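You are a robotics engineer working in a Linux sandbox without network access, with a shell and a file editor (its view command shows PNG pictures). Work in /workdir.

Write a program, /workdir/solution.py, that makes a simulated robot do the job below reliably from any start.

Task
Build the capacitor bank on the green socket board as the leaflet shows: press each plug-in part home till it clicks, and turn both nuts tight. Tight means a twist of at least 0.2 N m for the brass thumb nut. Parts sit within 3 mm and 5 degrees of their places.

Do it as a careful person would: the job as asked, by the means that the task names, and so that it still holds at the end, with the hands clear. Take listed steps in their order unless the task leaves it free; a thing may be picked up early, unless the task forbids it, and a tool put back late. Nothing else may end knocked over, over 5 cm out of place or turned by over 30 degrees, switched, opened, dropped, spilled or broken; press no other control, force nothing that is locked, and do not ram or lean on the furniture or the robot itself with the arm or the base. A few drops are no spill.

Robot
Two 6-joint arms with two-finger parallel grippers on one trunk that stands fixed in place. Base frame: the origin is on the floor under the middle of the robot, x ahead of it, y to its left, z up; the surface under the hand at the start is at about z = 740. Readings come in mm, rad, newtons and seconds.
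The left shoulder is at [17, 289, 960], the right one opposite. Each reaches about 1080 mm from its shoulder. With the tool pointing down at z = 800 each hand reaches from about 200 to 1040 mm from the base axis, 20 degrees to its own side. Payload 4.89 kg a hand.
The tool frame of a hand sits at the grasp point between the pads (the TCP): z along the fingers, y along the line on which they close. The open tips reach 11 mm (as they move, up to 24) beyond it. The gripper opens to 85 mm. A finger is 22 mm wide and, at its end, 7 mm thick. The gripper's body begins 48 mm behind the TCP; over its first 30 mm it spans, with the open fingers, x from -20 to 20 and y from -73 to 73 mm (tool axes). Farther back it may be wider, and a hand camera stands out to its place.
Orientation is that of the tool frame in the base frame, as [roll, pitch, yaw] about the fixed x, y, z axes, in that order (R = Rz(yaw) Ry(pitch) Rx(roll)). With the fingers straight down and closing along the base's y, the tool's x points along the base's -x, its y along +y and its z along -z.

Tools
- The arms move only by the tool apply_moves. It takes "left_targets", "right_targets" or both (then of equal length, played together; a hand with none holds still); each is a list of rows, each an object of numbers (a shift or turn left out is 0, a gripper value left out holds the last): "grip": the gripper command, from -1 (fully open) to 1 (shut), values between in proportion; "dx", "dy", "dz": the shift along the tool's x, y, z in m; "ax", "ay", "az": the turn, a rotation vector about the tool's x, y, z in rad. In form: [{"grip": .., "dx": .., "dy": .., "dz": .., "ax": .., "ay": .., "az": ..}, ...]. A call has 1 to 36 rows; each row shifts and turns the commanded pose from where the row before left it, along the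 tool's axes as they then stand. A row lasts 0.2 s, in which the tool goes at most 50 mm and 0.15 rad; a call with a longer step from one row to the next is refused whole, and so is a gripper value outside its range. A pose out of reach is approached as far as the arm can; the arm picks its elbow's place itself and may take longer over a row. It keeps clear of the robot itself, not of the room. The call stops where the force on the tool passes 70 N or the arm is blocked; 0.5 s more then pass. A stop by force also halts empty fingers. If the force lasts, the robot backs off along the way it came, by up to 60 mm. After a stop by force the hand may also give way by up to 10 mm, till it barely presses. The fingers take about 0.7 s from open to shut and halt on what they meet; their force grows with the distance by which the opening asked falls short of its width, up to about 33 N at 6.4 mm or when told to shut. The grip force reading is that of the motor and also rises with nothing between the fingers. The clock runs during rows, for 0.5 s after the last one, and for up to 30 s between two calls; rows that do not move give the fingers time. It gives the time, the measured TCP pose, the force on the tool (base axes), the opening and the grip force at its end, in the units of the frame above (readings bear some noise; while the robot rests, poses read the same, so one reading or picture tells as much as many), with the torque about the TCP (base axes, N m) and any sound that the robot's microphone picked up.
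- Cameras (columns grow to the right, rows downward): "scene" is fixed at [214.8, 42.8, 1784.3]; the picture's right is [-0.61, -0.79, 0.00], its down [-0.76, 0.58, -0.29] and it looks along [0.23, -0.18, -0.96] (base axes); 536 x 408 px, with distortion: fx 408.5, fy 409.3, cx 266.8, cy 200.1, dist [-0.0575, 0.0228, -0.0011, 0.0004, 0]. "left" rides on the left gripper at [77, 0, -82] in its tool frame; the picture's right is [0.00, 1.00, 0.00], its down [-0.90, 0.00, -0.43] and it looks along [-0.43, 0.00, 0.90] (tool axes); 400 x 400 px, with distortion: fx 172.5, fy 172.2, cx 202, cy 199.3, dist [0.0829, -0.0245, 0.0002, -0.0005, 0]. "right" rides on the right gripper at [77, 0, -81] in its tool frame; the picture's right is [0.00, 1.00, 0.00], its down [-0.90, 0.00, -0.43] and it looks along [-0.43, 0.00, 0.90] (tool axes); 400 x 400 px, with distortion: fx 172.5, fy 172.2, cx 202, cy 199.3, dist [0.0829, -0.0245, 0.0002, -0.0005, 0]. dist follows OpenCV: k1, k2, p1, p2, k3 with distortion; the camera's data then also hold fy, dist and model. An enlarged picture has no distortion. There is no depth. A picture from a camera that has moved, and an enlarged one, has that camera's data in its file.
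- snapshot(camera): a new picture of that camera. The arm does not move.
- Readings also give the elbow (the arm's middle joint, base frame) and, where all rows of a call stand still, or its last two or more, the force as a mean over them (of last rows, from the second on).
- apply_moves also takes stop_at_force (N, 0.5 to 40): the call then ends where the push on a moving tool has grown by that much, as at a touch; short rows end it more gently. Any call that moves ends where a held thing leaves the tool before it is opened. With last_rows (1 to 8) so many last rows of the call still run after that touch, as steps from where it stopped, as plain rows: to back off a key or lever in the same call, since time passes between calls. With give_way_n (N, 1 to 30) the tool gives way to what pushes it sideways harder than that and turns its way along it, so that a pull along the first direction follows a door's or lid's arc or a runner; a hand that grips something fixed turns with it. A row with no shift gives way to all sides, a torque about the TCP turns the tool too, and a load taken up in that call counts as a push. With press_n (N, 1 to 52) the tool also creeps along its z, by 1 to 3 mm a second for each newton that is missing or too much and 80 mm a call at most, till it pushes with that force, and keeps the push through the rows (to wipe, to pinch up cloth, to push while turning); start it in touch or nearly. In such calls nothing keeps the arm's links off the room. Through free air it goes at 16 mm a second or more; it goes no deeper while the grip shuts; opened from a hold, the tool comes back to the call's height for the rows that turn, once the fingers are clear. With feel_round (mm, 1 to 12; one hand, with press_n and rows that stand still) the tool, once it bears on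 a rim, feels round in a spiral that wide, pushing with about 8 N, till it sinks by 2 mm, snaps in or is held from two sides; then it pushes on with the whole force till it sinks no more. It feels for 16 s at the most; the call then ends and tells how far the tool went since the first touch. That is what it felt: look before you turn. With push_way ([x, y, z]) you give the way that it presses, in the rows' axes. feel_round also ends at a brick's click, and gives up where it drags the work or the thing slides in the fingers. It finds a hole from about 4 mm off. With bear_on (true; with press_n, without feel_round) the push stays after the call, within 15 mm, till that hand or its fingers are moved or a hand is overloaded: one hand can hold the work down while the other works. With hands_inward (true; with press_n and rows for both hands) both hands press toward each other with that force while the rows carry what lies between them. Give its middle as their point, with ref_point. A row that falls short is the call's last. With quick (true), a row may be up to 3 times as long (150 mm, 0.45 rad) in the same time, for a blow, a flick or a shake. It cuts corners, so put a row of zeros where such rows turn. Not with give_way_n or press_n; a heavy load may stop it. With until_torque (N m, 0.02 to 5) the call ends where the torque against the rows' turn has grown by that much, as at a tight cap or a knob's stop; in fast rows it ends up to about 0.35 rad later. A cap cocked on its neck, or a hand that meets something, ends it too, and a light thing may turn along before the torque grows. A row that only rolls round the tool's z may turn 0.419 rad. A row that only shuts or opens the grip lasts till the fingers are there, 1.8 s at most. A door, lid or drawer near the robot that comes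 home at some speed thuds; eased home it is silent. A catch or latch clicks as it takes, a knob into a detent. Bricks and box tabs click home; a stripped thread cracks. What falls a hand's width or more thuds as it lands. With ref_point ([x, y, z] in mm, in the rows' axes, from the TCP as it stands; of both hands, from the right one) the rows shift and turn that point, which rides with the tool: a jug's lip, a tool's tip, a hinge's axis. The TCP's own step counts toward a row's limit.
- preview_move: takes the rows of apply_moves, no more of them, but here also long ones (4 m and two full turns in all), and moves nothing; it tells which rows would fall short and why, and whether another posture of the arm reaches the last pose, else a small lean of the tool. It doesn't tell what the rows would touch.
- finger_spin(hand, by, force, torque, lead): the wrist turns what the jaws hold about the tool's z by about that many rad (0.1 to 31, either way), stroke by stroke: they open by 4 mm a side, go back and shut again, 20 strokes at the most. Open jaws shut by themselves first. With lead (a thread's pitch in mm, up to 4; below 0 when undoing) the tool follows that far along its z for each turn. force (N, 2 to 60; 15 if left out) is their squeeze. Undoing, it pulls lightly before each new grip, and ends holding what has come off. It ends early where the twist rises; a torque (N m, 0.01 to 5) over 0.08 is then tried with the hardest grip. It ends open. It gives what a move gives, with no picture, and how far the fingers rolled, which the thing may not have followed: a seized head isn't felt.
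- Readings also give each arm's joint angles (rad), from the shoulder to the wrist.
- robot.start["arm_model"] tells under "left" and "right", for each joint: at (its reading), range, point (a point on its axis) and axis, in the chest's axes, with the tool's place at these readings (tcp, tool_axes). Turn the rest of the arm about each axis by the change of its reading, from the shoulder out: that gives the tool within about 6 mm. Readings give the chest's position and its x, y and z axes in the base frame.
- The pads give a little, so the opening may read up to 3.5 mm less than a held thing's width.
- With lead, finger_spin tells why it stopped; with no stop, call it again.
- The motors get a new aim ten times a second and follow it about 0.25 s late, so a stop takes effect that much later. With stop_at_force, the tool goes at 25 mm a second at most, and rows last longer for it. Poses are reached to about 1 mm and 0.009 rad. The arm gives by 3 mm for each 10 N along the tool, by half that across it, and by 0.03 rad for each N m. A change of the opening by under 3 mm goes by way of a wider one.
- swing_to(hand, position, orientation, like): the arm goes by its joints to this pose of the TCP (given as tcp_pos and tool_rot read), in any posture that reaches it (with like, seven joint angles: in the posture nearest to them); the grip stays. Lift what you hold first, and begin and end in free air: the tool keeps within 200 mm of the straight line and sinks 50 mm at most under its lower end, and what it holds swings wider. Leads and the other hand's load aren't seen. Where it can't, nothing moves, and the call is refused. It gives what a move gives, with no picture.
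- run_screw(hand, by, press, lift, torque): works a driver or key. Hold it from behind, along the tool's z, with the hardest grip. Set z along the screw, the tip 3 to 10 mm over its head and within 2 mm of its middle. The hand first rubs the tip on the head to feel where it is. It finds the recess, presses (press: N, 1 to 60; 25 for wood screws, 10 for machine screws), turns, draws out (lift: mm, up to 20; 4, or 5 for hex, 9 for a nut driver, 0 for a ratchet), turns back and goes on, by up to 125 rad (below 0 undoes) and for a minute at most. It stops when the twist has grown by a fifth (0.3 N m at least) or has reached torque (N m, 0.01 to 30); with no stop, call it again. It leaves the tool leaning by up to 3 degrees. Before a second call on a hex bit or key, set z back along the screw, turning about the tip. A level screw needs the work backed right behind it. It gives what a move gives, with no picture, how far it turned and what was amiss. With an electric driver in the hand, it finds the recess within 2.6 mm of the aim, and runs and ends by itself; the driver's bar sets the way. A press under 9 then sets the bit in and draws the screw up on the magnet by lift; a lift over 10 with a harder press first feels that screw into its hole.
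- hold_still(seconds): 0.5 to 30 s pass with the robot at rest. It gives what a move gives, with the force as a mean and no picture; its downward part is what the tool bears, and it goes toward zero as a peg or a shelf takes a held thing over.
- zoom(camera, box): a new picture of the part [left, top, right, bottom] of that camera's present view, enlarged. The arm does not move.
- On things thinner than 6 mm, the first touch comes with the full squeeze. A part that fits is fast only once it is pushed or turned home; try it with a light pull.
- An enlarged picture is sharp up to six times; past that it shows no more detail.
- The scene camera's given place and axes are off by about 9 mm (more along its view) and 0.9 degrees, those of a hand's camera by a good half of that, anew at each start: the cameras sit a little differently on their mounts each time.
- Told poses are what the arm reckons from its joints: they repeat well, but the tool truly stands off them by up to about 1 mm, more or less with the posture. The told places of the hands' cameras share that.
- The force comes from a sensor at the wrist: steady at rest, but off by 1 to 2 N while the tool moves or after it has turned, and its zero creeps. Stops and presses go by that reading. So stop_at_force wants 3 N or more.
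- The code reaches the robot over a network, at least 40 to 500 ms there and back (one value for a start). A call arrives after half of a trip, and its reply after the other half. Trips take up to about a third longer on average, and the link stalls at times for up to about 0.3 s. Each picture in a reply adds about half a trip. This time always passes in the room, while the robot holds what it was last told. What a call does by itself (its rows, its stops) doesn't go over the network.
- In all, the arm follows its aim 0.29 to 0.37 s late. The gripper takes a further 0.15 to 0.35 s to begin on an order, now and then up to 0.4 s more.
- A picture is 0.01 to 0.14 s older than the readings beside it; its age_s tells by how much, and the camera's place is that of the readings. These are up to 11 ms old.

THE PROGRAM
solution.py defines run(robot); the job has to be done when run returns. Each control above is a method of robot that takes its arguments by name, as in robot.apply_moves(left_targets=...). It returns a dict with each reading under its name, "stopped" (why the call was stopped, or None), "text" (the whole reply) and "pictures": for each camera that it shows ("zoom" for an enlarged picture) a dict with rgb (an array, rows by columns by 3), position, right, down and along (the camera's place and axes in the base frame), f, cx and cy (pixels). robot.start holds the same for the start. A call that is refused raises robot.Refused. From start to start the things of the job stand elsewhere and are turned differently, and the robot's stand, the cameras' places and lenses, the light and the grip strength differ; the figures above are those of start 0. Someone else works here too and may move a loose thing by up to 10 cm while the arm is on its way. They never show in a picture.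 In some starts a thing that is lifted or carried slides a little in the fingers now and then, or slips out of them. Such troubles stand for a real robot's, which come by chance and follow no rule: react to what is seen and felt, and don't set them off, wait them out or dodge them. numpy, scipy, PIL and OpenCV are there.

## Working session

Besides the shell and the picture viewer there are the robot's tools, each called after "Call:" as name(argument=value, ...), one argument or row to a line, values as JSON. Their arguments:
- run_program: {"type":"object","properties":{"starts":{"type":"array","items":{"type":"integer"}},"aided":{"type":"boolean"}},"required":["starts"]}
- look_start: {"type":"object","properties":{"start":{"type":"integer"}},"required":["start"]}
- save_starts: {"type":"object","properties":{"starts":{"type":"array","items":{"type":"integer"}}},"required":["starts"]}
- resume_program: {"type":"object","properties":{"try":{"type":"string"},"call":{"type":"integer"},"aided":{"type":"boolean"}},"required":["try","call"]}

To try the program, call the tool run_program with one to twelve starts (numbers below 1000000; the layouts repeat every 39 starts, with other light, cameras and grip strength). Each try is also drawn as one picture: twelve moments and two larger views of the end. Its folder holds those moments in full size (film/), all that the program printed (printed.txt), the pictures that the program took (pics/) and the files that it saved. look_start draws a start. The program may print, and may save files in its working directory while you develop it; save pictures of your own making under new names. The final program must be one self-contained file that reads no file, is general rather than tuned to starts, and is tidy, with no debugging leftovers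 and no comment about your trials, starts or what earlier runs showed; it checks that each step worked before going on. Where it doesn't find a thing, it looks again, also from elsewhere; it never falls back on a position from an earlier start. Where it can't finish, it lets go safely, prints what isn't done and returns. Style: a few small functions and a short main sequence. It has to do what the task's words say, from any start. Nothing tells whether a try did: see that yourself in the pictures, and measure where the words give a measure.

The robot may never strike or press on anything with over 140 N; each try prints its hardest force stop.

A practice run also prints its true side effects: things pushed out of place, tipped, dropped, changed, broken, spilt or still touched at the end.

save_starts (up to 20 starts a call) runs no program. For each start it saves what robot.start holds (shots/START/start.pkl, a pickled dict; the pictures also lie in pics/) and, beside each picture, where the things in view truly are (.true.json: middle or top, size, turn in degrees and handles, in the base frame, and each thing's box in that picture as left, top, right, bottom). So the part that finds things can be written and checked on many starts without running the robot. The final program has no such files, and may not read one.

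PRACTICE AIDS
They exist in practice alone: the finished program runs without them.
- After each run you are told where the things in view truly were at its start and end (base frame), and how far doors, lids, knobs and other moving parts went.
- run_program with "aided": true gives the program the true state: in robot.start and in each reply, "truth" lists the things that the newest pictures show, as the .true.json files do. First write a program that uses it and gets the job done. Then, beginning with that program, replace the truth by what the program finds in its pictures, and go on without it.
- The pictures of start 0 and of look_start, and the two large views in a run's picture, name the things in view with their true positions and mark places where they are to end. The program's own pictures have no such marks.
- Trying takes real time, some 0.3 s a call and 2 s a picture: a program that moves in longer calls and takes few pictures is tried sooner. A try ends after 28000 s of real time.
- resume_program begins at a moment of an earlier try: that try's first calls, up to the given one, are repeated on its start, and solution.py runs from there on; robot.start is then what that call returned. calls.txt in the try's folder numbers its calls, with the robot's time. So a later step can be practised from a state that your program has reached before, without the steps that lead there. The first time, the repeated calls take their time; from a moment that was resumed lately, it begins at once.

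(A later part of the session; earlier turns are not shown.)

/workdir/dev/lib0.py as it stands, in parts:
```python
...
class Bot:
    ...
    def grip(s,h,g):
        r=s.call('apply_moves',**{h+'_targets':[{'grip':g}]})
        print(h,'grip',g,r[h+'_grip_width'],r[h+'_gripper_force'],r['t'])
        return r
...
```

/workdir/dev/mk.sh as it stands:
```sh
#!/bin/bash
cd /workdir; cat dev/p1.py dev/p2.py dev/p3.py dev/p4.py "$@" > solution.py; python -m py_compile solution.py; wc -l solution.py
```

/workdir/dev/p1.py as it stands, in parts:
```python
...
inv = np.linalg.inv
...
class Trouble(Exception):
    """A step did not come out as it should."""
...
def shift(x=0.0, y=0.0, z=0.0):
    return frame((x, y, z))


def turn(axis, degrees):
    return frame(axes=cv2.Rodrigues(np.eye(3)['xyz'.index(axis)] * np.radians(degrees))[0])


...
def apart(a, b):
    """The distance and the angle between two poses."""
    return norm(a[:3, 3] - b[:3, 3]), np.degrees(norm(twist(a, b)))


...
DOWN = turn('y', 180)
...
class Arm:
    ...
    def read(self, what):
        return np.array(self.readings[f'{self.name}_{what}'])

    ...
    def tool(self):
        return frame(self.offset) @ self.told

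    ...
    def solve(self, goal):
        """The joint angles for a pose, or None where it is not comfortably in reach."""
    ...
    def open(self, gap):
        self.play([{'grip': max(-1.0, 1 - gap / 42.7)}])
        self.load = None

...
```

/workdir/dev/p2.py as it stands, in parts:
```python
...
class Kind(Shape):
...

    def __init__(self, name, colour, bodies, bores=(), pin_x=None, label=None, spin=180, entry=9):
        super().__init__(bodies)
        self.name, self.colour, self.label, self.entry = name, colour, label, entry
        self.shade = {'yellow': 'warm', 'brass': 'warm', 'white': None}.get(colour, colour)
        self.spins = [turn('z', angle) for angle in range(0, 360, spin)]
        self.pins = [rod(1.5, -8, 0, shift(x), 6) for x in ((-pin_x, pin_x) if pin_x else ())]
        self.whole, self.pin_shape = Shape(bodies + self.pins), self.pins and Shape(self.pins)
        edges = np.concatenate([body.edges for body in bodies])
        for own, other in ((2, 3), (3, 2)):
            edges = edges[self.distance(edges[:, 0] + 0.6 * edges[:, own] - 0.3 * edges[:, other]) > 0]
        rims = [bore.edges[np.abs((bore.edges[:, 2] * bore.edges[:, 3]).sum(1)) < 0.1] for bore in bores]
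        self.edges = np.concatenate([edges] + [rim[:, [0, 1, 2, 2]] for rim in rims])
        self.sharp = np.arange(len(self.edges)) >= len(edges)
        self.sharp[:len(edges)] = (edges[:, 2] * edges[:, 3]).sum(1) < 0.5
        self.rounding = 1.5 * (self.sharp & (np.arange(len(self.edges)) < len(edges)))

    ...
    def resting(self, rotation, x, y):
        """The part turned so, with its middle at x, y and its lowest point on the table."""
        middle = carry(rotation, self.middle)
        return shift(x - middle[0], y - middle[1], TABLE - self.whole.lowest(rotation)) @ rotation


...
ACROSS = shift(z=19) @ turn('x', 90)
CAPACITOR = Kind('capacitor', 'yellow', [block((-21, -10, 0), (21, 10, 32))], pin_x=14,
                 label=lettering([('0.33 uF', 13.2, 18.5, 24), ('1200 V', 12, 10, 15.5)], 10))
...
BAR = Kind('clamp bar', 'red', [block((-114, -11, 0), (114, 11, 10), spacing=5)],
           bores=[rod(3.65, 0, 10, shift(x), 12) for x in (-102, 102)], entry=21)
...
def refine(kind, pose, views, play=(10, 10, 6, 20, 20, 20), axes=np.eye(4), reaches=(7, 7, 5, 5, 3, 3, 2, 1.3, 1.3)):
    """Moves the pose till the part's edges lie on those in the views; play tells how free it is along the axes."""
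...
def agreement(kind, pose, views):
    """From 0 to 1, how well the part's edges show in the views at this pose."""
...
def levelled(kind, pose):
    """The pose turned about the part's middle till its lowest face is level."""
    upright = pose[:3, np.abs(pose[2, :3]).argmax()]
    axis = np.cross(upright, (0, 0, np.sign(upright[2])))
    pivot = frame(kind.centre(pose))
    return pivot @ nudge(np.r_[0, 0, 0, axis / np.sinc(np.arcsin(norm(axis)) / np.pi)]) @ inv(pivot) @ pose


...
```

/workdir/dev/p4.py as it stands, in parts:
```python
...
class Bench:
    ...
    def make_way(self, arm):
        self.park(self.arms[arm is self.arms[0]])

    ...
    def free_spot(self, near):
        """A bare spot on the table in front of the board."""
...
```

```bash
cd /workdir; cat dev/p4.py; cat dev/dbg.py; cat dev/load.py
```

```text
# ---------------------------------------------------------------- the bench

def square(centre, half):
    return np.array(centre) + corners((-half, -half, 0), (half, half, 0))


class Bench:
    """The arms, and what they have seen of the things on the table."""

    def __init__(self, robot):
        readings = dict(robot.start)
        self.arms = [Arm(robot, name, readings) for name in ('left', 'right')]
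        self.board, self.leaflet, self.rest = None, None, None
        self.built, self.loose, self.views = [], [], []
        self.stations = itertools.cycle([(-30, 265), (-75, 180), (-10, 340)])

    @property
    def fixed(self):
        furniture = [(BOARD, self.board), (LEAFLET, self.leaflet), (BAR_REST, self.rest)]
        return [thing for thing in furniture if thing[1] is not None] + self.built

    def clear_of_leaflet(self, arm, tools):
        return self.leaflet is None or all(shape.clearance(pose, [(LEAFLET, self.leaflet)]) > 12
                                           for tool in tools for shape, pose in arm.parts(tool))

    def travel(self, arm, goal):
        """Takes the hand up into free air and round the leaflet, to the goal or to right above it."""
        arm.move(arm.aloft(arm.tool))
        goal = arm.aloft(goal)
        if not self.clear_of_leaflet(arm, arm.path(goal, 30)):
            for pose in (arm.tool, goal):
                too_near = max(0, carry(inv(self.leaflet), pose[:3, 3])[0] + 120)
                arm.move(frame(-too_near * self.leaflet[:3, 0]) @ pose)
        arm.move(goal)

    def park(self, arm):
        self.travel(arm, shift(450, arm.side * 400, TABLE + 260) @ DOWN)

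    def make_way(self, arm):
        self.park(self.arms[arm is self.arms[0]])

    def survey(self):
        """Takes pictures of the whole table, each time from other places."""
        (back, out), self.views = next(self.stations), []
        for arm in self.arms:
            arm.open(85)
        for x, arm in itertools.product((770, 455), self.arms):
            self.travel(arm, arm.eye_at((x + back, arm.side * out, TABLE + 420)))
            self.views += [arm.look(square((x, arm.side * y, TABLE), 185)) for y in (115, 390)]

    def find_board(self):
        """Finds the board and the leaflet, and calibrates the cameras on the board's holes."""
        self.survey()
        for arm in self.arms:
            learn_table_tint(arm, self.views)
        plan = Plan(self.views, 'green', (300, -400), (900, 400), TABLE + 10)
        rough, score = plan.best(60, 120, np.arange(-30, 31, 2), 10)
        if score < 0.3:
            raise Trouble('the board does not show')
        rough, views = at_height(rough, SOCKET_TOP), []
        for arm in self.arms:
            self.make_way(arm)
            side = arm.side
            for offset, yaw, tilt in (((-70, 0, 300), 0, 0), ((-30, side * 70, 210), 0, 0), ((0, -90, 215), 85, 0),
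                                      ((0, 90, 215), -85, 0), ((0, side * 170, 190), -side * 90, -35)):
                self.travel(arm, arm.eye_at(rough[:3, 3] + offset, yaw, tilt))
                views.append(arm.look(carry(rough, corners((-48, -82, 0), (45, 82, 0)))))
        self.board = calibrate(self.arms, views, rough)
        self.review()

    def review(self):
        """Works out from the last survey where the leaflet and the loose parts are."""
        self.leaflet = find_leaflet(self.views, self.board)
        middle = self.board[:2, 3]
        self.take_stock(self.views, middle + (-340, -480), middle + (260, 350), KINDS)

    def take_stock(self, views, low, high, kinds):
        """Replaces what was known of the loose parts on this stretch by what the views show."""
        self.loose = [part for part in self.loose if part.kind not in kinds
                      or (part.centre[:2] < low).any() or (part.centre[:2] > high).any()]
        for kind in kinds:
            sure = [part.thing for part in self.loose if part.score > SURE]
            self.loose += find_parts(kind, views, low, high, self.fixed + sure)

    def others(self, part):
        return [other.thing for other in self.loose if other is not part and other.score > SURE]

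    def look_at(self, arm, point, half, offset):
        """A picture of a spot, from this offset across the tool."""
        for yaw, flip in itertools.product((0, -90, 90, -135, 135), (1, -1)):
            way = carry(turn('z', arm.side * yaw), np.multiply(offset, (1, arm.side * flip, 1)))
            tool = arm.eye_at(point + way, arm.side * yaw)
            if arm.solve(tool) is not None and self.clear_of_leaflet(arm, [tool]):
                self.travel(arm, tool)
                return arm.look(square(point, half))
        raise Trouble(f'no view of {point.round()}')

    def inspect(self, rough):
        """Looks closely at where a part was seen. Returns the room round each part of its kind there."""
        kind, point = rough.kind, np.r_[rough.centre[:2], TABLE + 12]
        arm = self.arms[int(point[1] < self.board[1, 3] / 2)]
        self.make_way(arm)
        views = [self.look_at(arm, point, 140 if kind is BAR else 115, offset)
                 for offset in ((-10, 0, 235), (-55, 115, 225))]
        self.take_stock(views, point[:2] - 80, point[:2] + 80, KINDS if kind is BAR else KINDS[1:])
        near = [part for part in self.loose if part.kind is kind and norm(part.centre[:2] - point[:2]) < 55]
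        self.loose = [part for part in self.loose if part not in near or part.score > SURE]
        near = [part for part in near if part.score > SURE]
        if kind is BAR and near and kind.lowest(near[0].pose) > TABLE + 7:
            self.rest = at_height(near[0].pose, TABLE + 10)
        return [Surroundings(part, self.fixed + self.others(part), views) for part in near]

    def candidates(self, kind):
        """The loose parts of a kind, the surest and the freest first."""
        def promise(part):
            return min(part.score, 0.85) * 200 + kind.clearance(part.pose, self.others(part)) + part.score
        return sorted((part for part in self.loose if part.kind is kind), key=promise, reverse=True)

    def free_spot(self, near):
        """A bare spot on the table in front of the board."""
        middle = self.board[:2, 3]
        plan = Plan(self.views, 'table', middle + (-280, -330), middle + (-50, 300), TABLE)
        bare = plan.values > 0.5
        for shape, pose in self.fixed + [part.thing for part in self.loose]:
            bare &= shape.distance(carry(inv(pose), plan.points + (0, 0, 9))) > 0
        room = ndimage.distance_transform_edt(np.pad(ndimage.binary_closing(bare), 1))[1:-1, 1:-1] * plan.CELL
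        merits = np.minimum(room, 75) - norm(plan.points[..., :2] - near[:2], axis=2) / 40
        return plan.points[np.unravel_index(merits.argmax(), merits.shape)]


# ---------------------------------------------------------------- handling one part

class Job(Planner):
    """Brings one part from the table to its seat."""

    def __init__(self, bench, kind, seat):
        super().__init__(bench.arms, kind, bench.board @ seat, bench.fixed)
        self.bench = bench

    def choose(self):
        """Finds a part that can be lifted; failing that, draws one clear or surveys the table anew."""
        hemmed_in = []
        for rough in self.bench.candidates(self.kind)[:6]:
            rooms = self.bench.inspect(rough)
            picks = [pick for pick in map(self.pick, rooms) if pick]
            if picks:
                return min(picks, key=lambda pick: pick.cost)
            hemmed_in += rooms
        for room in hemmed_in:
            plan = self.drag(room)
            if plan:
                self.draw_clear(room.part, *plan)
                raise Trouble(f'a {self.kind.name} was hemmed in and had to be drawn clear')
        self.bench.survey()
        self.bench.review()
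        raise Trouble(f'no {self.kind.name} could be lifted')

    def draw_clear(self, part, arm, tool, way):
        self.bench.make_way(arm)
        arm.shut()
        self.bench.travel(arm, tool)
        if not arm.feel(shift(z=-6) @ tool, 4):
            arm.slide(way @ arm.tool, 2, press_n=8, push_way=(-arm.tool[2, :3]).tolist())
        arm.move(arm.aloft(arm.tool))
        arm.open(85)
        self.bench.loose = [Part(self.kind, way @ part.pose, part.score) if other is part else other
                            for other in self.bench.loose]

    def close_in(self, arm, tool):
        if not arm.feel(tool):
            arm.move(tool @ shift(z=-APPROACH))
            raise Trouble(f'the {arm.name} hand touched something on its way to the {self.kind.name}')

    def pick_up(self):
        """Lifts a part off the table and returns the arm that holds it."""
        _, arm, grip, play, part, views = self.choose()
        kind, gap = self.kind, grip.width + 2 * play
        self.bench.make_way(arm)
        arm.open(gap)
        ready = part.pose @ grip.pose @ shift(z=-APPROACH)
        self.bench.travel(arm, ready)
        if not arm.feel(ready):
            raise Trouble(f'something is in the way above the {kind.name}')
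        view = arm.look(self.region(part.pose))
        view.in_front = [(fingers(arm.gap), arm.tool)]
        pose = refine(kind, part.pose, views + [view], (2, 2, 2, 1, 1, 3), reaches=(3, 2, 2, 1.3, 1.3))
        if agreement(kind, pose, [view]) < 0.5:
            raise Trouble(f'the {kind.name} is no longer where it was')
        tool = pose @ grip.pose
        self.close_in(arm, shift(z=max(0, TABLE + 2 - fingers(grip.width).lowest(tool))) @ tool)
        arm.shut()
        if not arm.holds(grip.width):
            arm.open(gap)
            raise Trouble(f'the fingers did not close properly on the {kind.name}')
        arm.load = grip
        self.bench.loose.remove(part)
        arm.move(shift(z=15) @ arm.tool, 5)
        arm.move(arm.aloft(arm.tool), 20)
        self.measure(arm)
        return arm

    def region(self, pose):
        return carry(pose, self.kind.middle + corners(-self.kind.size / 2 - 12, self.kind.size / 2 + 12))

    def measure(self, arm, *watchers):
        """Sees how the part really sits in the fingers, and returns its pose."""
        kind, expected = self.kind, arm.tool @ inv(arm.load.pose)
        if not arm.holds(arm.load.width):
            raise Trouble(f'the {kind.name} has slipped')
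        views = [looker.look(self.region(expected)) for looker in (arm, *watchers)]
        for view in views:
            view.in_front = [(fingers(looker.gap), looker.tool) for looker in (arm, *watchers)]
        pivot = frame(kind.centre(expected), arm.tool[:3, :3])
        tilt = 4 if kind is BAR else 20
        seeds = [pivot @ shift(x, 0, z) @ turn('y', angle) @ inv(pivot) @ expected
                 for x, z, angle in itertools.product((0, -7, 7), (0, 7), (0, -tilt, tilt))]
        fits = [refine(kind, seed, views, (8, 0.3, 8, 0.5, 20, 0.5), arm.tool, (5, 4, 3, 3, 2, 2, 1.3, 1, 1, 1))
                for seed in seeds]
        pose = max(fits, key=lambda fit: agreement(kind, fit, views) - sum(apart(fit, expected)) / 300)
        if agreement(kind, pose, views) < 0.45:
            raise Trouble(f'the {kind.name} does not show clearly in the fingers')
        arm.load = Grip(kind, inv(pose) @ arm.tool)
        return pose

    def hand_over(self, giver, route):
        """Passes the part to the other hand, unless it has shifted too far. Returns the arm that holds it."""
        taker, grip = self.other(giver), route.grip
        self.bench.travel(giver, route.meeting @ giver.load.pose)
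        taker.open(grip.width + 11)
        ready = giver.tool @ inv(giver.load.pose) @ grip.pose
        self.bench.travel(taker, ready @ shift(z=-90))
        taker.move(ready @ shift(z=-APPROACH - 10), 20)
        tool = self.measure(giver, taker) @ grip.pose
        leaving = taker
        if can_share(giver.load, grip, 0) and apart(tool, ready)[1] < 15:
            taker.move(tool @ shift(z=-APPROACH))
            self.close_in(taker, tool)
            taker.shut()
            if taker.holds(grip.width):
                taker.load, leaving = grip, giver
            leaving.open((leaving.load or grip).width + 10)
        leaving.move(leaving.tool @ shift(z=-APPROACH - 10), 10)
        self.measure(self.other(leaving), leaving)
        leaving.move(leaving.tool @ shift(z=-45))
        self.bench.park(leaving)
        return self.other(leaving)

    def lay_aside(self, arm):
        """Sets the part down on a bare spot, or the bar on its rest."""
        kind, grip = self.kind, arm.load
        pose = levelled(kind, arm.tool @ inv(grip.pose))
        if kind is BAR and self.bench.rest is not None:
            pose = min((self.bench.rest @ spin for spin in kind.spins), key=lambda rest: apart(rest, pose)[1])
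        else:
            pose = kind.resting(pose, *self.bench.free_spot(pose[:3, 3])[:2])
        self.bench.make_way(arm)
        self.bench.travel(arm, pose @ grip.pose)
        arm.feel(shift(z=-5) @ pose @ grip.pose, 4)
        arm.open(grip.width + 14)
        self.bench.loose.append(Part(kind, pose, 1.0))
        arm.move(arm.aloft(arm.tool), 20)

    def set_in(self, arm):
        """Lowers the part on to its seat and presses it home. Tells whether it went in."""
        kind = self.kind
        self.bench.travel(arm, self.seated(arm, arm.load))
        self.measure(arm)
        tool = self.seated(arm, arm.load)
        if tool is None:
            return False
        arm.move(arm.aloft(tool))
        if arm.feel(shift(z=kind.entry + 2) @ tool):
            reply = arm.press(16 if kind.pins else 9, feel_round=4 if kind.pins else 3)
            across, high = norm((arm.tool - tool)[:2, 3]), (arm.tool - tool)[2, 3]
            if kind.pins and 'snap' not in str(reply.get('heard')) and high < 6:
                reply = arm.press(28)
            if kind.pins:
                went_in = 'snap' in str(reply.get('heard'))
            else:
                went_in = across < 4 and high < (9.7 if kind is NUT else 3)
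            if went_in:
                return True
        arm.move(arm.aloft(arm.tool), 10)
        return False

    def tighten(self, arm):
        """Runs the nut down its stud till it resists the torque, and tries it once more."""
        stops = 0
        for _ in range(8):
            reply = arm.call('finger_spin', hand=arm.name, by=31, lead=1, torque=0.3)
            arm.load = None
            stops = stops + 1 if 'torque' in str(reply['stopped']) else 0
            if stops == 2:
                return
        raise Trouble('the thumb nut does not get tight')

    def let_go(self, arm, width):
        """Leaves the part in its seat and checks that it sits there."""
        arm.open(width + 9)
        arm.move(shift(z=APPROACH) @ arm.tool, 12)
        view = arm.look(self.region(self.seat))
        view.in_front = [(fingers(arm.gap), arm.tool)]
        pose = refine(self.kind, self.seat, [view], (1, 1, 3, 2, 2, 2), reaches=(3, 3, 2, 1.3, 1.3))
        if agreement(self.kind, pose, [view]) < 0.4 or apart(pose, self.seat)[0] > 3:
            raise Trouble(f'the {self.kind.name} is not in its seat')

    def attempt(self):
        arm = self.pick_up()
        for _ in range(6):
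            route = self.route(arm, arm.load)
            if route.meeting is not None:
                arm = self.hand_over(arm, route)
            elif route.grip is None:
                break
            elif self.set_in(arm):
                width = arm.load.width
                if self.kind is NUT:
                    self.tighten(arm)
                return self.let_go(arm, width)
        raise Trouble(f'the {self.kind.name} needs a better grip')

    def recover(self):
        """Empties both hands safely."""
        for arm in self.arms:
            if arm.load and arm.gap > 8:
                self.lay_aside(arm)
            elif arm.load:
                arm.open(60)

    def do(self):
        for _ in range(8):
            try:
                self.attempt()
                self.bench.built.append((self.kind, self.seat))
                return
            except Trouble as trouble:
                print(f'Trying again: {trouble}.')
                self.recover()
        raise Trouble(f'the {self.kind.name} could not be fitted')


STEPS = ([(CAPACITOR, seat) for seat in CAPACITOR_SEATS] + [(SENSOR, SENSOR_SEAT), (RESISTOR, RESISTOR_SEAT),
         (BAR, BAR_SEAT)] + [(NUT, seat) for seat in NUT_SEATS])


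def run(robot):
    bench = Bench(robot)
    try:
        bench.find_board()
        for kind, seat in STEPS:
            Job(bench, kind, seat).do()
    except Trouble as trouble:
        print(f'Stopped: {trouble}.')
    for arm in bench.arms:
        bench.park(arm)
    left = [kind.name for kind, _ in STEPS[len(bench.built):]]
    print('Not fitted: ' + ', '.join(left) if left else 'The capacitor bank is built.')


# ================= DEV ONLY
import pickle, time, traceback
_f=open('log.txt','w'); _S={'truth':None,'t':0,'n':0}; _M=[]
def L(*a): print('%5.0f #%d'%(_S['t'],_S['n']),*a,file=_f,flush=True)
np.set_printoptions(precision=1,suppress=True,linewidth=200)
class _Spy:
    def __init__(s,r): s.r=r; s.start=r.start; s.Refused=r.Refused
    def __getattr__(s,n):
        def f(**k):
            r=getattr(s.r,n)(**k); _S['n']+=1; _S['t']=r.get('t',_S['t'])
            if n=='zoom': _S['truth']=r.get('truth'); _S['pic']=r['pictures']['zoom']
            if r.get('stopped') or r.get('heard') or 'feel_round' in k or n=='finger_spin':
                h=k.get('hand') or ('left' if 'left_targets' in k else 'right')
                L('  CALL',n,h[0],{a:b for a,b in k.items() if 'targets' not in a and a not in('push_way','hand')},'stop:',r.get('stopped'),'heard:',r.get('heard'),'tcp',r.get(h+'_tcp_pos'),'F',r.get(h+'_force'),[l for l in r['text'].split('\n') if 'rolled' in l or 'felt' in l or 'sank' in l])
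            return r
        return f
def _truth(kind,pose):
    tr=_S['truth']; tr=tr['things'] if isinstance(tr,dict) else tr
    c=kind.whole.centre(pose); c=c+(0 if not kind.pins else 0)
    T=[t for t in tr or [] if kind.name in t['name']]
    if not T: return ''
    t=min(T,key=lambda t:norm(t['centre']-c))
    if norm(t['centre']-c)>25: return ''
    return 'err %s tilt %.1f/%s'%(c-t['centre'],np.degrees(np.arccos(np.clip(pose[2,2],-1,1))),t.get('tilt'))
def _desc(g):
    m=carry(inv(g.pose),g.kind.middle); return 'w%d lean%.1f u%.1f d%.1f a%d'%(g.width,g.lean,m[0],tip(g.width)-m[2],g.area)
_look=Arm.look; _V=[]
def _look2(s,p):
    v=_look(s,p); v.raw=dict(_S['pic']); _V.append(v); return v
Arm.look=_look2
def _keep(tag,kind,pose,views,**k):
    _M.append(dict(tag=tag,t=_S['t'],kind=kind.name,pose=pose,truth=_S['truth'],views=[dict(pic=v.raw,camera=v.camera,tint=v.arm.table_tint,arm=v.arm.name,tool=frame(v.arm.offset)@v.told,front=[(round(2*sh.bodies[0].vertices[:,1].min()),p) for sh,p in v.in_front]) for v in views],**k))
def _wrap(cls,name,after):
    old=getattr(cls,name)
    def new(s,*a,**k):
        n0=len(_V); before=[x.load for x in s.arms]
        try: r=old(s,*a,**k)
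        except Trouble as e:
            if not getattr(e,'told',0): L('TROUBLE in',name,e); e.told=1
            if name=='measure' and _V[n0:]: _keep('lost',s.kind,a[0].tool@inv(a[0].load.pose),_V[n0:])
            raise
        after(s,r,a,_V[n0:],before); return r
    setattr(cls,name,new)
def _m(s,r,a,V,b):
    old=b[s.arms.index(a[0])]; exp=a[0].tool@inv(old.pose); d=inv(a[0].tool)@r@inv(exp)@a[0].tool
    L(' measure',a[0].name[0],len(V),_desc(a[0].load),'moved',a[0].tool[:3,:3].T@(s.kind.centre(r)-s.kind.centre(exp)),'%.1f'%np.degrees(twist(np.eye(4),d)[1]),'ag %.2f'%agreement(s.kind,r,V),'gap %.1f'%a[0].read('grip_width'),_truth(s.kind,r))
    _keep('measure',s.kind,r,V,expected=exp)
_wrap(Job,'measure',_m)
def _c(s,r,a,V,b):
    ro=s.route(r.arm,r.grip); t=r.part.pose@r.grip.pose
    L('PICK',s.kind.name,r.part.centre,'sc %.2f'%r.part.score,r.arm.name[0],_desc(r.grip),'tilt %.0f play'%np.degrees(np.arccos(min(1,-t[2,2]))),r.play,'c%.1f'%r.cost,'->',('aside' if ro.grip is None else 'direct' if ro.meeting is None else _desc(ro.grip)))
_wrap(Job,'choose',_c)
def _i(s,r,a,V,b):
    L(' inspect',a[0].kind.name,a[0].centre,'%.2f'%a[0].score,[(x.part.centre.round().tolist(),round(float(x.part.score),2),_truth(x.part.kind,x.part.pose)) for x in r])
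    _keep('inspect',a[0].kind,r[0].part.pose if r else a[0].pose,V)
_wrap(Bench,'inspect',_i)
_wrap(Bench,'review',lambda s,r,a,V,b:L('STOCK board',s.board[:3,3],'leaflet',s.leaflet[:2,3],[(p.kind.name.split()[-1][:3],*p.centre[:2].round().astype(int).tolist(),round(float(p.score),2)) for p in s.loose]))
def _s(s,r,a,V,b): L(' set_in',r,'at',(a[0].tool@inv(a[0].load.pose)-s.seat)[:3,3])
_wrap(Job,'set_in',_s)
for _n in ('hand_over','lay_aside','draw_clear','pick_up','tighten','let_go','attempt'): _wrap(Job,_n,lambda s,r,a,V,b,_n=_n:L(' done',_n) if _n not in('pick_up','attempt','let_go') else None)
_ag=agreement
def agreement(kind,pose,views):
    r=_ag(kind,pose,views); import sys; who=sys._getframe(1).f_code.co_name
    if who in('pick_up','let_go'):
        loc=sys._getframe(1).f_locals; ref=loc['part'].pose if who=='pick_up' else loc['self'].seat
        L(' ',who,'ag %.2f'%r,'moved',kind.centre(pose)-kind.centre(ref),'%.1f'%apart(pose,ref)[1],_truth(kind,pose)); _keep(who,kind,pose,views)
    return r
_run=run
def run(robot):
    t=time.time()
    try: _run(_Spy(robot))
    except Exception: L(traceback.format_exc()); print(traceback.format_exc()[-600:])
    pickle.dump(_M,open('m.pkl','wb')); L('END real %.0f'%(time.time()-t))
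import sys,pickle,glob,time,warnings
for p in ('p1','p2','p3'):
    try: exec(compile(open(f'/workdir/dev/{p}.py').read(),p,'exec'))
    except FileNotFoundError: pass
np.set_printoptions(precision=2,suppress=True,linewidth=170)
def files(): 
    d={}
    for f in sorted(glob.glob('/workdir/runs/*/data.pkl')): d[int(f.split('start')[1].split('/')[0])]=f
    return dict(sorted(d.items()))
def load(f,cal=True):
    D=pickle.load(open(f,'rb')); arms={n:Arm(None,n,D['start']) for n in('left','right')}
    for e in D['log']:
        v=View(arms[e['arm']],e['pic']); v.told=e['told']; e['view']=v
    D['arms']=list(arms.values()); D['V']=lambda tag:[e['view'] for e in D['log'] if e['tag']==tag]
    for a in D['arms']: learn_table_tint(a,D['V']('survey'))
    if cal:
        b,s=Plan(D['V']('survey'),'green',(300,-400),(900,400),TABLE+10).best(60,120,np.arange(-30,31,2),10)
        D['rough']=(b,s); D['board']=calibrate(D['arms'],D['V']('board'),at_height(b,SOCKET_TOP))
        D['leaflet']=find_leaflet(D['V']('wide')+[D['V']('survey')[i] for i in (0,2)],D['board'])
    return D
def overlay(view,items,size=None,centre=None,scale=3):
    im=view.rgb.clip(0,255).astype(np.uint8)[:,:,::-1]
    o=np.zeros(2)
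    if size:
        c=view.project(centre); h=size/2/view.pixel(centre); o=c-h; scale=scale*100/(2*h); n=int(2*h*scale+.5)
    else: n=400*scale
    im=cv2.warpAffine(im,np.array([[scale,0,-o[0]*scale],[0,scale,-o[1]*scale]]),(n,n),flags=cv2.INTER_CUBIC)
    for kind,pose in items:
        p,a,w,ol=visible_edges(kind,pose,view)
        for u,k in zip((view.project(p)-o)*scale,ol): cv2.circle(im,tuple(np.clip(u,-999,9999).round().astype(int)),1,(255,0,255) if k else (255,255,0),-1)
        for pin in kind.pins:
            u=(view.project(carry(pose,pin.vertices.mean(0)-[0,0,4]))-o)*scale; cv2.circle(im,tuple(np.clip(u,-999,9999).round().astype(int)),3,(0,0,255),1)
    return im
def mont(ims,cols,name='a'):
    H=max(i.shape[0] for i in ims); W=max(i.shape[1] for i in ims); rows=(len(ims)+cols-1)//cols
    M=np.zeros((rows*H,cols*W,3),np.uint8)
    for k,i in enumerate(ims): M[k//cols*H:k//cols*H+i.shape[0],k%cols*W:k%cols*W+i.shape[1]]=i
    cv2.imwrite(f'/workdir/view/{name}.png',M)
KN={'yellow tank capacitor':CAPACITOR,'blue current sensor':SENSOR,'white bleeder resistor':RESISTOR,'red clamp bar':BAR,'brass thumb nut':NUT}
KK={k.name:k for k in KINDS}
class FakeArm:
    def __init__(s,d): s.told=d['camera']; s.offset=np.zeros(3); s.mount=np.eye(4); s.table_tint=d['tint']; s.name=d['arm']
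def mviews(m):
    V=[]
    for d in m['views']:
        v=View(FakeArm(d),d['pic']); v.in_front=[(fingers(w),p) for w,p in d['front']]; v.tool=d['tool']; V.append(v)
    return V
def mload(run): return pickle.load(open(glob.glob(f'/workdir/runs/{run}*/m.pkl')[0],'rb'))
def mtruth(m,pose=None):
    kind=KK[m['kind']]; tr=m['truth']; tr=tr['things'] if isinstance(tr,dict) else tr
    c=kind.whole.centre(m['pose'] if pose is None else pose); T=[t for t in tr or [] if kind.name in t['name'] and norm(t['centre']-c)<25]
    return min(T,key=lambda t:norm(t['centre']-c)) if T else None
```

```bash
cd /workdir; sed -n 275,300p dev/p2.py; cat runs/014_start7/log.txt | cut -c1-230 | head -120; ls runs/014_start7 shots | head -70
```

```text
        x, y = np.meshgrid(*(np.arange(a, b, self.CELL) for a, b in zip(low[:2], high[:2])), indexing='ij')
        self.points = np.dstack([x, y, np.full(x.shape, z)])
        masks = [view.mask(colour).copy() for view in views]
        for (shape, pose), (view, mask) in itertools.product(things, zip(views, masks)):
            if shape is LEAFLET:
                mask[view.silhouette(carry(pose, shape.vertices))] = np.nan
        layers = np.array([view.sample(mask, self.points) for view, mask in zip(views, masks)])
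        self.values = (np.nansum(layers, 0) / np.maximum(np.isfinite(layers).sum(0), 1)).astype(np.float32)

    def match(self, outline, yaws, margin=6):
        """For each cell, how well the outline fits there with a free margin round it, and at which yaw."""
        half = int((norm(outline[:, :2], axis=1).max() + margin) / self.CELL) + 2
        scores = []
        for yaw in yaws:
            hull = cv2.convexHull(((carry(turn('z', yaw), outline)[:, 1::-1] / self.CELL + half) * 16).astype(np.int32))
            inner = cv2.fillConvexPoly(np.zeros((2 * half + 1,) * 2, np.float32), hull, 1, shift=4)
            ring = cv2.dilate(inner, disc(margin / self.CELL)) - inner
            scores.append(cv2.filter2D(self.values, -1, inner / inner.sum() - 0.6 * ring / ring.sum(),
                                       borderType=cv2.BORDER_CONSTANT))
        return np.max(scores, axis=0), np.array(yaws)[np.argmax(scores, axis=0)]

    def best(self, half_x, half_y, yaws, margin):
        """The pose and the score of the rectangle that fits best."""
        scores, turns = self.match(corners((-half_x, -half_y, 0), (half_x, half_y, 0)), yaws, margin)
        cell = np.unravel_index(scores.argmax(), scores.shape)
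        return frame(self.points[cell]) @ turn('z', turns[cell]), scores[cell]
   66 #36 STOCK board [699.8  80.4 762.1] leaflet [858.8 124.4] [('bar', 592, 70, 0.91), ('cap', 721, 358, 1.0), ('cap', 837, 271, 0.99), ('cap', 838, 318, 0.99), ('cap', 832, 178, 0.98), ('cap', 442, 73, 0.95), ('cap', 494, 130, 
   90 #41  inspect capacitor [721.2 357.8 763.6] 1.00 [([724.0, 355.0, 771.0], 0.95, 'err [ 0.1 -0.1 -0.2] tilt 0.0/0')]
   90 #41 PICK capacitor [724.1 354.9 770.8] sc 0.95 l w42 lean0.0 u0.0 d10.0 a432 tilt 0 play 7 c1.8 -> direct
  100 #46   pick_up ag 0.75 moved [ 0.2  0.1 -0.2] 0.3 err [ 0.2  0.  -0.4] tilt 0.3/0
  110 #51  measure l 1 w42 lean2.0 u-1.0 d8.6 a440 moved [-1.   0.   1.4] 2.0 ag 0.86 gap 42.0 err [ 1.2 -0.9 -1.3] tilt 1.8/0
  115 #54  measure l 1 w42 lean2.2 u-1.4 d8.0 a440 moved [-0.4  0.   0.6] 0.2 ag 0.62 gap 42.0 err [ 0.  -2.6 -1.7] tilt 0.3/2
  126 #57   CALL apply_moves l {'press_n': 16, 'feel_round': 4} stop: stopped in row 2 (left hand): it sank and bears again, or is held from two sides; the commanded pose is now the measured one heard: snap tcp [719.9, 151.3, 790.
  126 #57  set_in True at [ 0.2 -1.  -1.1]
  130 #60   let_go ag 0.75 moved [ 0.3 -0.1 -0.2] 0.3 err [ 0.1 -0.7 -1.1] tilt 0.3/1
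  139 #65  inspect capacitor [832.5 177.8 743.6] 0.98 [([831.0, 180.0, 751.0], 0.97, 'err [ 0.5 -0.4  0.6] tilt 90.0/90')]
  139 #65 PICK capacitor [831.4 180.3 750.6] sc 0.97 l w42 lean90.0 u-15.0 d5.0 a144 tilt 0 play 7 c4.8 -> w42 lean0.0 u0.0 d0.0 a256
  148 #69   pick_up ag 0.71 moved [-0.1  0.1 -0.5] 0.2 err [ 0.4 -0.3  0.1] tilt 89.8/90
  158 #74  measure l 1 w42 lean92.0 u-16.9 d2.7 a112 moved [-1.9  0.   2.3] 2.0 ag 0.80 gap 42.0 err [ 2.1  0.9 -1.1] tilt 91.6/90
  172 #81  measure l 2 w42 lean91.3 u-17.0 d2.7 a104 moved [-0.1  0.  -0. ] -0.7 ag 0.56 gap 42.0 err [ 0.4 -2.7  0.7] tilt 45.2/44
  185 #88  measure r 2 w42 lean0.0 u0.3 d-1.0 a240 moved [ 0.3 -0.1  1. ] 0.0 ag 0.54 gap 42.0 err [ 0.2 -2.2  1.2] tilt 45.1/44
  192 #90  done hand_over
  195 #92  measure r 1 w42 lean3.2 u-3.0 d-6.1 a144 moved [-3.3  0.   5.1] 3.2 ag 0.93 gap 42.0 err [-0.5  3.3 -3.3] tilt 3.2/1
  206 #95   CALL apply_moves r {'press_n': 16, 'feel_round': 4} stop: stopped in row 2 (right hand): it sank and bears again, or is held from two sides; the commanded pose is now the measured one heard: snap tcp [720.4, 118.8, 804
  206 #95  set_in True at [ 0.3  1.1 -2.2]
  210 #98   let_go ag 0.77 moved [0.2 0.1 0.1] 1.1 err [ 0.   0.6 -0.8] tilt 1.1/1
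  221 #104  inspect capacitor [442.3  73.3 750.6] 0.95 [([441.0, 74.0, 750.0], 0.96, 'err [ 0.  -0.2  0.3] tilt 90.0/90')]
  221 #104 PICK capacitor [441.3  74.3 750.3] sc 0.96 l w42 lean90.0 u15.0 d5.0 a144 tilt 0 play 7 c4.8 -> w42 lean0.0 u0.0 d0.0 a256
  233 #109   pick_up ag 0.91 moved [ 0.   0.2 -0.3] 0.1 err [ 0.  -0.1  0. ] tilt 90.1/90
  243 #114  measure l 1 w42 lean91.2 u14.4 d2.6 a120 moved [-0.6  0.   2.4] -1.2 ag 0.95 gap 42.0 err [ 0.9 -0.6 -1.8] tilt 91.3/90
  258 #121  measure l 2 w42 lean88.7 u14.9 d4.4 a144 moved [ 0.5  0.1 -1.8] 2.5 ag 0.86 gap 42.0 err [-0.2  0.1  0.2] tilt 43.0/44
  271 #128  measure r 2 w42 lean1.9 u-0.5 d1.0 a300 moved [-0.5 -0.  -1. ] -1.9 ag 0.81 gap 42.0 err [-0.3 -0.2  0.5] tilt 44.6/44
  278 #130  done hand_over
  281 #132  measure r 1 w42 lean0.9 u-2.6 d-2.0 a216 moved [-2.1  0.   3. ] 2.8 ag 0.93 gap 42.0 err [-0.6  1.8 -3. ] tilt 2.7/0
  292 #135   CALL apply_moves r {'press_n': 16, 'feel_round': 4} stop: stopped in row 2 (right hand): it sank and bears again, or is held from two sides; the commanded pose is now the measured one heard: snap tcp [720.4, 92.2, 800
  292 #135  set_in True at [ 0.2  1.1 -2.1]
  296 #138   let_go ag 0.77 moved [ 0.1  0.1 -0. ] 1.0 err [-0.   0.5 -0.9] tilt 1.0/1
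  307 #144  inspect capacitor [492.8 131.8 750.1] 0.96 [([493.0, 132.0, 751.0], 0.91, 'err [ 0.2 -0.   0.8] tilt 90.0/90')]
  307 #144 PICK capacitor [492.6 131.8 750.8] sc 0.91 l w42 lean90.0 u-15.0 d7.0 a168 tilt 0 play 7 c4.6 -> w42 lean0.0 u0.0 d0.0 a256
  319 #149   pick_up ag 0.00 moved [-0.  0. -0.] 0.1 
  319 #149 TROUBLE in pick_up the capacitor is no longer where it was
  327 #155  inspect capacitor [492.6 131.8 750.8] 0.91 []
  336 #160  inspect capacitor [837.1 270.5 748.5] 0.99 [([837.0, 318.0, 750.0], 0.88, 'err [0.5 0.1 0.3] tilt 90.0/90'), ([837.0, 271.0, 751.0], 0.85, 'err [-0.2 -0.6  0.5] tilt 90.0/90')]
  345 #165  inspect capacitor [837.6 318.1 743.8] 0.99 [([837.0, 318.0, 749.0], 0.93, 'err [ 1.  -0.6 -1.1] tilt 90.0/90'), ([837.0, 270.0, 748.0], 0.86, 'err [ 0.3 -1.9 -1.7] tilt 90.0/90')]
  358 #169   CALL apply_moves l {'stop_at_force': 4} stop: stopped in row 17 (left hand): the force on the tool changed by as much as was asked; the commanded pose now lies on the row's line, as far along as the tool got heard: No
  367 #172  done draw_clear
  367 #172 TROUBLE in choose a capacitor was hemmed in and had to be drawn clear
  374 #177  inspect capacitor [837.  317.5 748.9] 0.93 [([808.0, 344.0, 751.0], 0.98, 'err [ 0.7 -0.6  0.7] tilt 90.0/90'), ([837.0, 271.0, 751.0], 0.89, 'err [ 0.2 -0.8  0.8] tilt 90.0/90')]
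  374 #177 PICK capacitor [807.7 343.6 750.7] sc 0.98 l w42 lean75.0 u-15.0 d10.0 a192 tilt 15 play 7 c5.5 -> w42 lean0.0 u0.0 d-3.0 a180
  385 #182   pick_up ag 0.70 moved [-0.1  0.3 -0.3] 0.1 err [ 0.6 -0.3  0.5] tilt 90.0/90
  395 #187  measure l 1 w42 lean77.5 u-17.2 d7.8 a140 moved [-2.2  0.   2.2] 2.5 ag 0.78 gap 42.0 err [ 2.3  0.8 -2.1] tilt 92.5/90
  409 #194  measure l 2 w42 lean76.0 u-16.4 d8.8 a164 moved [ 0.8  0.  -1. ] -1.5 ag 0.55 gap 42.0 err [-0.3 -2.   1.4] tilt 37.0/36
  422 #201  measure r 2 w42 lean1.3 u-1.4 d-1.9 a240 moved [-1.4 -0.1  1.9] 1.3 ag 0.68 gap 42.0 err [-0.6 -0.6  0.8] tilt 35.6/36
  430 #203  done hand_over
  432 #205  measure r 1 w42 lean2.7 u-3.3 d-4.7 a172 moved [-1.9  0.   2.9] 1.4 ag 0.87 gap 42.0 err [-0.   2.  -2.7] tilt 1.5/1
  443 #208   CALL apply_moves r {'press_n': 16, 'feel_round': 4} stop: stopped in row 2 (right hand): it sank and bears again, or is held from two sides; the commanded pose is now the measured one heard: snap tcp [720.3, 62.2, 804
  443 #208  set_in True at [ 0.3  0.4 -1.1]
  447 #211   let_go ag 0.77 moved [ 0.3  0.1 -0.1] 0.8 err [ 0.1  0.5 -1. ] tilt 0.8/1
  459 #217  inspect capacitor [837.2 271.2 750.8] 0.89 [([836.0, 271.0, 751.0], 0.88, 'err [-0.6 -0.8  1. ] tilt 90.0/90')]
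  459 #217 PICK capacitor [836.4 271.2 751. ] sc 0.88 l w42 lean90.0 u-15.0 d5.0 a144 tilt 0 play 5 c5.3 -> w42 lean0.0 u0.0 d0.0 a256
  469 #222   pick_up ag 0.53 moved [-0.1  0.2 -0.2] 0.1 err [-0.7 -0.6  0.7] tilt 90.0/90
  479 #227  measure l 1 w42 lean91.6 u-17.2 d2.1 a100 moved [-2.2  0.   2.9] 1.6 ag 0.77 gap 42.0 err [ 2.5 -0.2 -1.5] tilt 91.7/90
  493 #234  measure l 2 w42 lean91.1 u-17.1 d2.4 a100 moved [ 0.1  0.  -0.3] -0.5 ag 0.56 gap 42.0 err [ 0.6 -1.9  1.1] tilt 45.5/44
  506 #241  measure r 2 w42 lean0.1 u-0.5 d2.3 a320 moved [-0.5 -0.1  0.7] -0.1 ag 0.52 gap 42.0 err [-0.1 -0.9  0.9] tilt 45.6/44
  513 #243  done hand_over
  515 #245  measure r 1 w42 lean3.3 u-3.2 d-1.9 a212 moved [-2.7  0.   4.2] 3.4 ag 0.92 gap 42.0 err [-0.6  2.8 -2.1] tilt 3.4/1
  526 #248   CALL apply_moves r {'press_n': 16, 'feel_round': 4} stop: stopped in row 2 (right hand): it sank and bears again, or is held from two sides; the commanded pose is now the measured one heard: snap tcp [720.1, 34.4, 801
  526 #248  set_in True at [ 0.1  1.  -1.6]
  529 #251   let_go ag 0.77 moved [ 0.1  0.  -0.1] 0.9 err [-0.1  0.5 -1. ] tilt 0.9/1
  551 #266 STOCK board [699.8  80.4 762.1] leaflet [858.8 125.4] [('bar', 591, 70, 1.0), ('cap', 396, 132, 0.99), ('nut', 745, -287, 1.0), ('nut', 737, -394, 0.62), ('nut', 737, -331, 0.54), ('res', 661, -105, 0.94), ('res', 904, 
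  551 #266 TROUBLE in choose no capacitor could be lifted
  568 #271  inspect capacitor [396.2 131.8 748.2] 0.99 [([396.0, 133.0, 751.0], 0.92, 'err [ 0.1 -0.4  0.8] tilt 90.0/90')]
  568 #271 PICK capacitor [395.5 132.6 750.8] sc 0.92 l w42 lean90.0 u-15.0 d7.0 a168 tilt 0 play 7 c4.6 -> w42 lean0.0 u0.0 d0.0 a256
  578 #276   pick_up ag 0.65 moved [ 0.1  0.2 -0.5] 0.1 err [ 0.1 -0.2  0.3] tilt 90.0/90
  589 #281  measure l 1 w42 lean89.1 u-17.9 d4.3 a120 moved [-2.9  0.   2.7] -0.9 ag 0.72 gap 42.0 err [ 3.1 -1.7 -2.7] tilt 88.8/90
  602 #288  measure l 2 w42 lean90.8 u-17.5 d5.1 a140 moved [ 0.4  0.  -0.8] 1.7 ag 0.59 gap 42.0 err [ 0.1 -2.4  0.9] tilt 46.3/46
  614 #295  measure r 2 w42 lean0.3 u-0.3 d1.9 a320 moved [-0.3 -0.1  1.1] -0.3 ag 0.52 gap 42.0 err [ 0.2 -1.7  1.2] tilt 46.6/46
  622 #297  done hand_over
  624 #299  measure r 1 w42 lean4.1 u-2.1 d-1.9 a216 moved [-1.9  0.   3.8] 4.5 ag 0.93 gap 42.0 err [ 0.4  1.7 -1.8] tilt 4.4/1
  635 #302   CALL apply_moves r {'press_n': 16, 'feel_round': 4} stop: stopped in row 2 (right hand): it sank and bears again, or is held from two sides; the commanded pose is now the measured one heard: snap tcp [720.3, 6.6, 801.
  635 #302  set_in True at [ 0.3  0.3 -1.1]
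  639 #305   let_go ag 0.77 moved [ 0.3 -0.   0.1] 0.6 err [ 0.   0.4 -0.8] tilt 0.6/1
  661 #320 STOCK board [699.8  80.4 762.1] leaflet [858.8 124.4] [('res', 904, -410, 0.92), ('bar', 592, 69, 0.99), ('sen', 838, -83, 0.84), ('nut', 826, -130, 1.0), ('nut', 745, -285, 0.86), ('nut', 738, -393, 0.54), ('nut', 738,
  661 #320 TROUBLE in choose no sensor could be lifted
  680 #325  inspect sensor [837.5 -83.1 750. ] 0.84 [([837.0, -82.0, 748.0], 0.93, 'err [ 0.3 -0.2  0.4] tilt 90.0/90')]
  680 #325 PICK sensor [836.9 -82.3 748.4] sc 0.93 r w34 lean90.0 u15.0 d3.0 a108 tilt 0 play 5 c5.4 -> w16 lean0.0 u0.0 d13.0 a584
  694 #330   pick_up ag 0.68 moved [ 0.   0.  -0.3] 0.1 err [ 0.4 -0.2  0.2] tilt 89.9/90
  704 #335  measure r 1 w34 lean90.5 u12.4 d-0.3 a96 moved [-2.6 -0.   3.3] -0.5 ag 0.73 gap 34.0 err [-1.5  1.7 -2.1] tilt 90.3/90
  723 #342  measure r 2 w34 lean89.6 u14.6 d2.1 a112 moved [ 2.1  0.  -2.4] 0.9 ag 0.89 gap 34.0 err [-0.1 -0.   0.4] tilt 23.9/25
  735 #349  measure l 2 w16 lean0.9 u0.1 d13.1 a584 moved [ 0.1  0.  -0.1] -0.9 ag 0.47 gap 16.3 err [-0.2  0.6  0. ] tilt 23.9/24
  743 #351  done hand_over
  750 #353  measure l 1 w16 lean3.5 u-0.0 d14.2 a604 moved [-0.2  0.  -1.1] 4.4 ag 0.77 gap 16.3 err [-0.1  0.1  1.4] tilt 4.2/1
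  760 #356   CALL apply_moves l {'press_n': 16, 'feel_round': 4} stop: stopped in row 2 (left hand): it sank and bears again, or is held from two sides; the commanded pose is now the measured one heard: snap tcp [661.7, 132.1, 789
  760 #356  set_in True at [ 0.  -0.1  1.5]
  764 #359   let_go ag 0.65 moved [-0.2  0.1  0.2] 0.2 err [-0.3  0.5 -0.7] tilt 0.1/0
  776 #365  inspect resistor [659.8 -99.2 748.9] 0.93 [([660.0, -105.0, 758.0], 0.98, 'err [-0.   0.2  1.1] tilt 0.0/0')]
  776 #365 PICK resistor [ 660.  -104.8  758.1] sc 0.98 r w14 lean0.0 u0.0 d7.0 a308 tilt 0 play 7 c1.9 -> direct
  787 #370   pick_up ag 0.90 moved [ 0.   0.3 -0.5] 0.1 err [-0.   0.4  0.6] tilt 0.0/0
  797 #375  measure r 1 w14 lean1.0 u-1.0 d4.4 a264 moved [-1.   0.   2.6] -1.0 ag 0.77 gap 14.1 err [ 0.8 -1.9 -1.5] tilt 1.2/1
  801 #378 TROUBLE in measure the resistor does not show clearly in the fingers
  811 #381   CALL apply_moves r {'stop_at_force': 4} stop: stopped in row 21 (right hand): the force on the tool changed by as much as was asked; the commanded pose now lies on the row's line, as far along as the tool got heard: N
  815 #383  done lay_aside
  824 #388  inspect resistor [507.8  46.4 757. ] 1.00 [([482.0, 49.0, 747.0], 0.98, 'err [-0.2 -0.4 -0.1] tilt 90.0/90')]
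  824 #388 PICK resistor [481.8  48.6 746.9] sc 0.98 l w48 lean90.0 u0.0 d3.0 a144 tilt 0 play 7 c4.0 -> w14 lean0.0 u0.0 d7.0 a308
  834 #393   pick_up ag 0.70 moved [0.  0.2 0.1] 0.1 err [-0.2 -0.2 -0.1] tilt 90.1/90
  845 #398  measure l 1 w48 lean89.7 u-2.2 d1.4 a108 moved [-2.2  0.   1.6] 0.3 ag 0.76 gap 48.1 err [ 1.7  0.1 -2.4] tilt 89.7/90
  858 #405  measure l 2 w48 lean87.6 u-0.9 d3.0 a144 moved [ 1.4  0.  -1.6] 2.1 ag 0.91 gap 48.1 err [ 0.2 -0.3 -1.3] tilt 42.9/45
  870 #412  measure r 2 w14 lean0.3 u0.1 d7.6 a308 moved [ 0.1 -0.  -0.6] -0.3 ag 0.62 gap 14.1 err [ 0.4  0.5 -0.3] tilt 42.7/44
  877 #414  done hand_over
  881 #416 TROUBLE in measure the resistor does not show clearly in the fingers
  890 #419   CALL apply_moves r {'stop_at_force': 4} stop: stopped in row 21 (right hand): the force on the tool changed by as much as was asked; the commanded pose now lies on the row's line, as far along as the tool got heard: N
  894 #421  done lay_aside
  904 #426  inspect resistor [507.8  46.4 757. ] 1.00 [([482.0, 46.0, 748.0], 0.98, 'err [-0.5 -0.7  1.5] tilt 90.0/90')]
  904 #426 PICK resistor [482.5  46.3 748.5] sc 0.98 l w48 lean90.0 u0.0 d5.0 a180 tilt 0 play 7 c3.7 -> w14 lean0.0 u0.0 d7.0 a308
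  914 #431   pick_up ag 0.69 moved [-0.1  0.  -0.7] 0.0 err [-0.6 -0.7  0.8] tilt 90.0/90
  925 #436  measure l 1 w48 lean89.7 u-0.9 d3.3 a144 moved [-0.9  0.   1.7] 0.3 ag 0.75 gap 48.1 err [ 1.4  0.2 -1. ] tilt 89.6/90
  938 #443  measure l 2 w48 lean88.5 u-0.7 d3.6 a144 moved [ 0.2  0.  -0.3] 1.1 ag 0.93 gap 48.1 err [ 0.5  0.7 -0.5] tilt 43.6/45
  949 #450  measure r 2 w14 lean0.2 u-0.2 d7.7 a308 moved [-0.2 -0.  -0.7] 0.2 ag 0.65 gap 14.1 err [ 0.6  0.2 -0. ] tilt 43.7/45
  956 #452  done hand_over
  960 #454 TROUBLE in measure the resistor does not show clearly in the fingers
  972 #458   CALL apply_moves r {'stop_at_force': 4} stop: stopped in row 21 (right hand): the force on the tool changed by as much as was asked; the commanded pose now lies on the row's line, as far along as the tool got heard: N
  976 #460  done lay_aside
  985 #465  inspect resistor [507.8  46.4 757. ] 1.00 [([507.0, 46.0, 757.0], 0.97, 'err [-0.8 -0.8 -0.1] tilt 0.0/0')]
  985 #465 PICK resistor [507.2  46.2 756.9] sc 0.97 l w14 lean0.0 u0.0 d7.0 a308 tilt 0 play 7 c1.9 -> direct
  996 #470   pick_up ag 0.94 moved [ 0.2 -0.1 -0.2] 0.2 err [-0.6 -0.9 -0.3] tilt 0.0/0
 1006 #475  measure l 1 w14 lean0.7 u-0.1 d7.2 a308 moved [-0.1  0.  -0.2] -0.7 ag 0.90 gap 14.1 err [ 0.4 -1.1 -0.3] tilt 0.4/1
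runs/014_start7:
calls.txt
film
film.png
log.txt
m.pkl
pics
printed.txt
solution.py

shots:
0
1
10
11
12
13
14
15
16
17
18
19
2
20
21
22
23
24
25
26
27
28
29
3
30
31
32
33
34
35
36
37
38
4
5
6
7
8
9
```

View /workdir/start0/pics/000_scene.png

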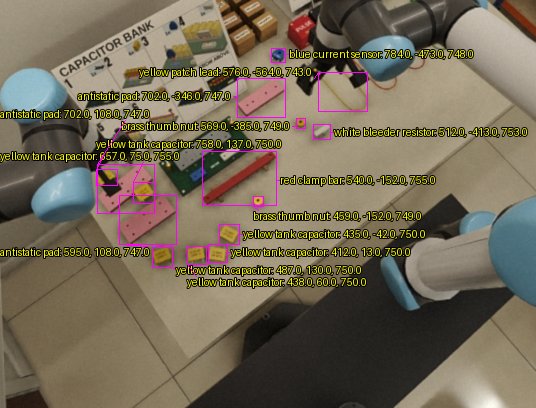

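```bash
cd /workdir; python - <<'E'
import re
def sub(f,a,b,n=1):
    s=open(f).read(); assert s.count(a)>=1,(f,a); open(f,'w').write(s.replace(a,b) if n==0 else s.replace(a,b,n))
sub('dev/p2.py',"label=None, spin=180, entry=9):","label=None, spin=180, entry=9, rounding=0.8):")
sub('dev/p2.py',"self.rounding = 1.5 * (","self.rounding = rounding * (")
sub('dev/p2.py',"(21, 10, 32))], pin_x=14,","(21, 10, 32))], pin_x=14, rounding=1.3,")
sub('dev/p4.py','''        pose = max(fits, key=lambda fit: agreement(kind, fit, views) - sum(apart(fit, expected)) / 300)
        if agreement(kind, pose, views) < 0.45:''','''        slid = max(fits, key=lambda fit: agreement(kind, fit, views) - sum(apart(fit, expected)) / 300)
        pose = refine(kind, expected, views, (0.5, 0.3, 0.5, 0.3, 0.4, 0.3), arm.tool, (2, 1.3, 1, 1))
        if agreement(kind, slid, views) > agreement(kind, pose, views) + 0.05:
            pose = slid
        if agreement(kind, pose, views) < 0.55:''')
sub('dev/p4.py','''        pose = levelled(kind, arm.tool @ inv(grip.pose))
        if kind is BAR and self.bench.rest is not None:
            pose = min((self.bench.rest @ spin for spin in kind.spins), key=lambda rest: apart(rest, pose)[1])
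        else:
            pose = kind.resting(pose, *self.bench.free_spot(pose[:3, 3])[:2])
        self.bench.make_way(arm)
''','''        if kind is BAR and self.bench.rest is not None:
            poses = [self.bench.rest @ spin for spin in kind.spins]
        else:
            level, spot = levelled(kind, DOWN @ inv(grip.pose)), self.bench.free_spot(arm.tool[:3, 3])
            poses = [kind.resting(turn('z', yaw) @ level, *spot[:2]) for yaw in range(0, 360, 45)]
        poses = [pose for pose in poses if all(arm.solve(shift(z=z) @ pose @ grip.pose) is not None for z in (0, 110))]
        if not poses:
            raise Trouble(f'there is no place for the {kind.name}')
        pose = min(poses, key=lambda pose: apart(pose @ grip.pose, DOWN)[1])
        self.bench.make_way(arm)
''')
E
dev/mk.sh dev/dbg.py
```

```text
1402 solution.py
```

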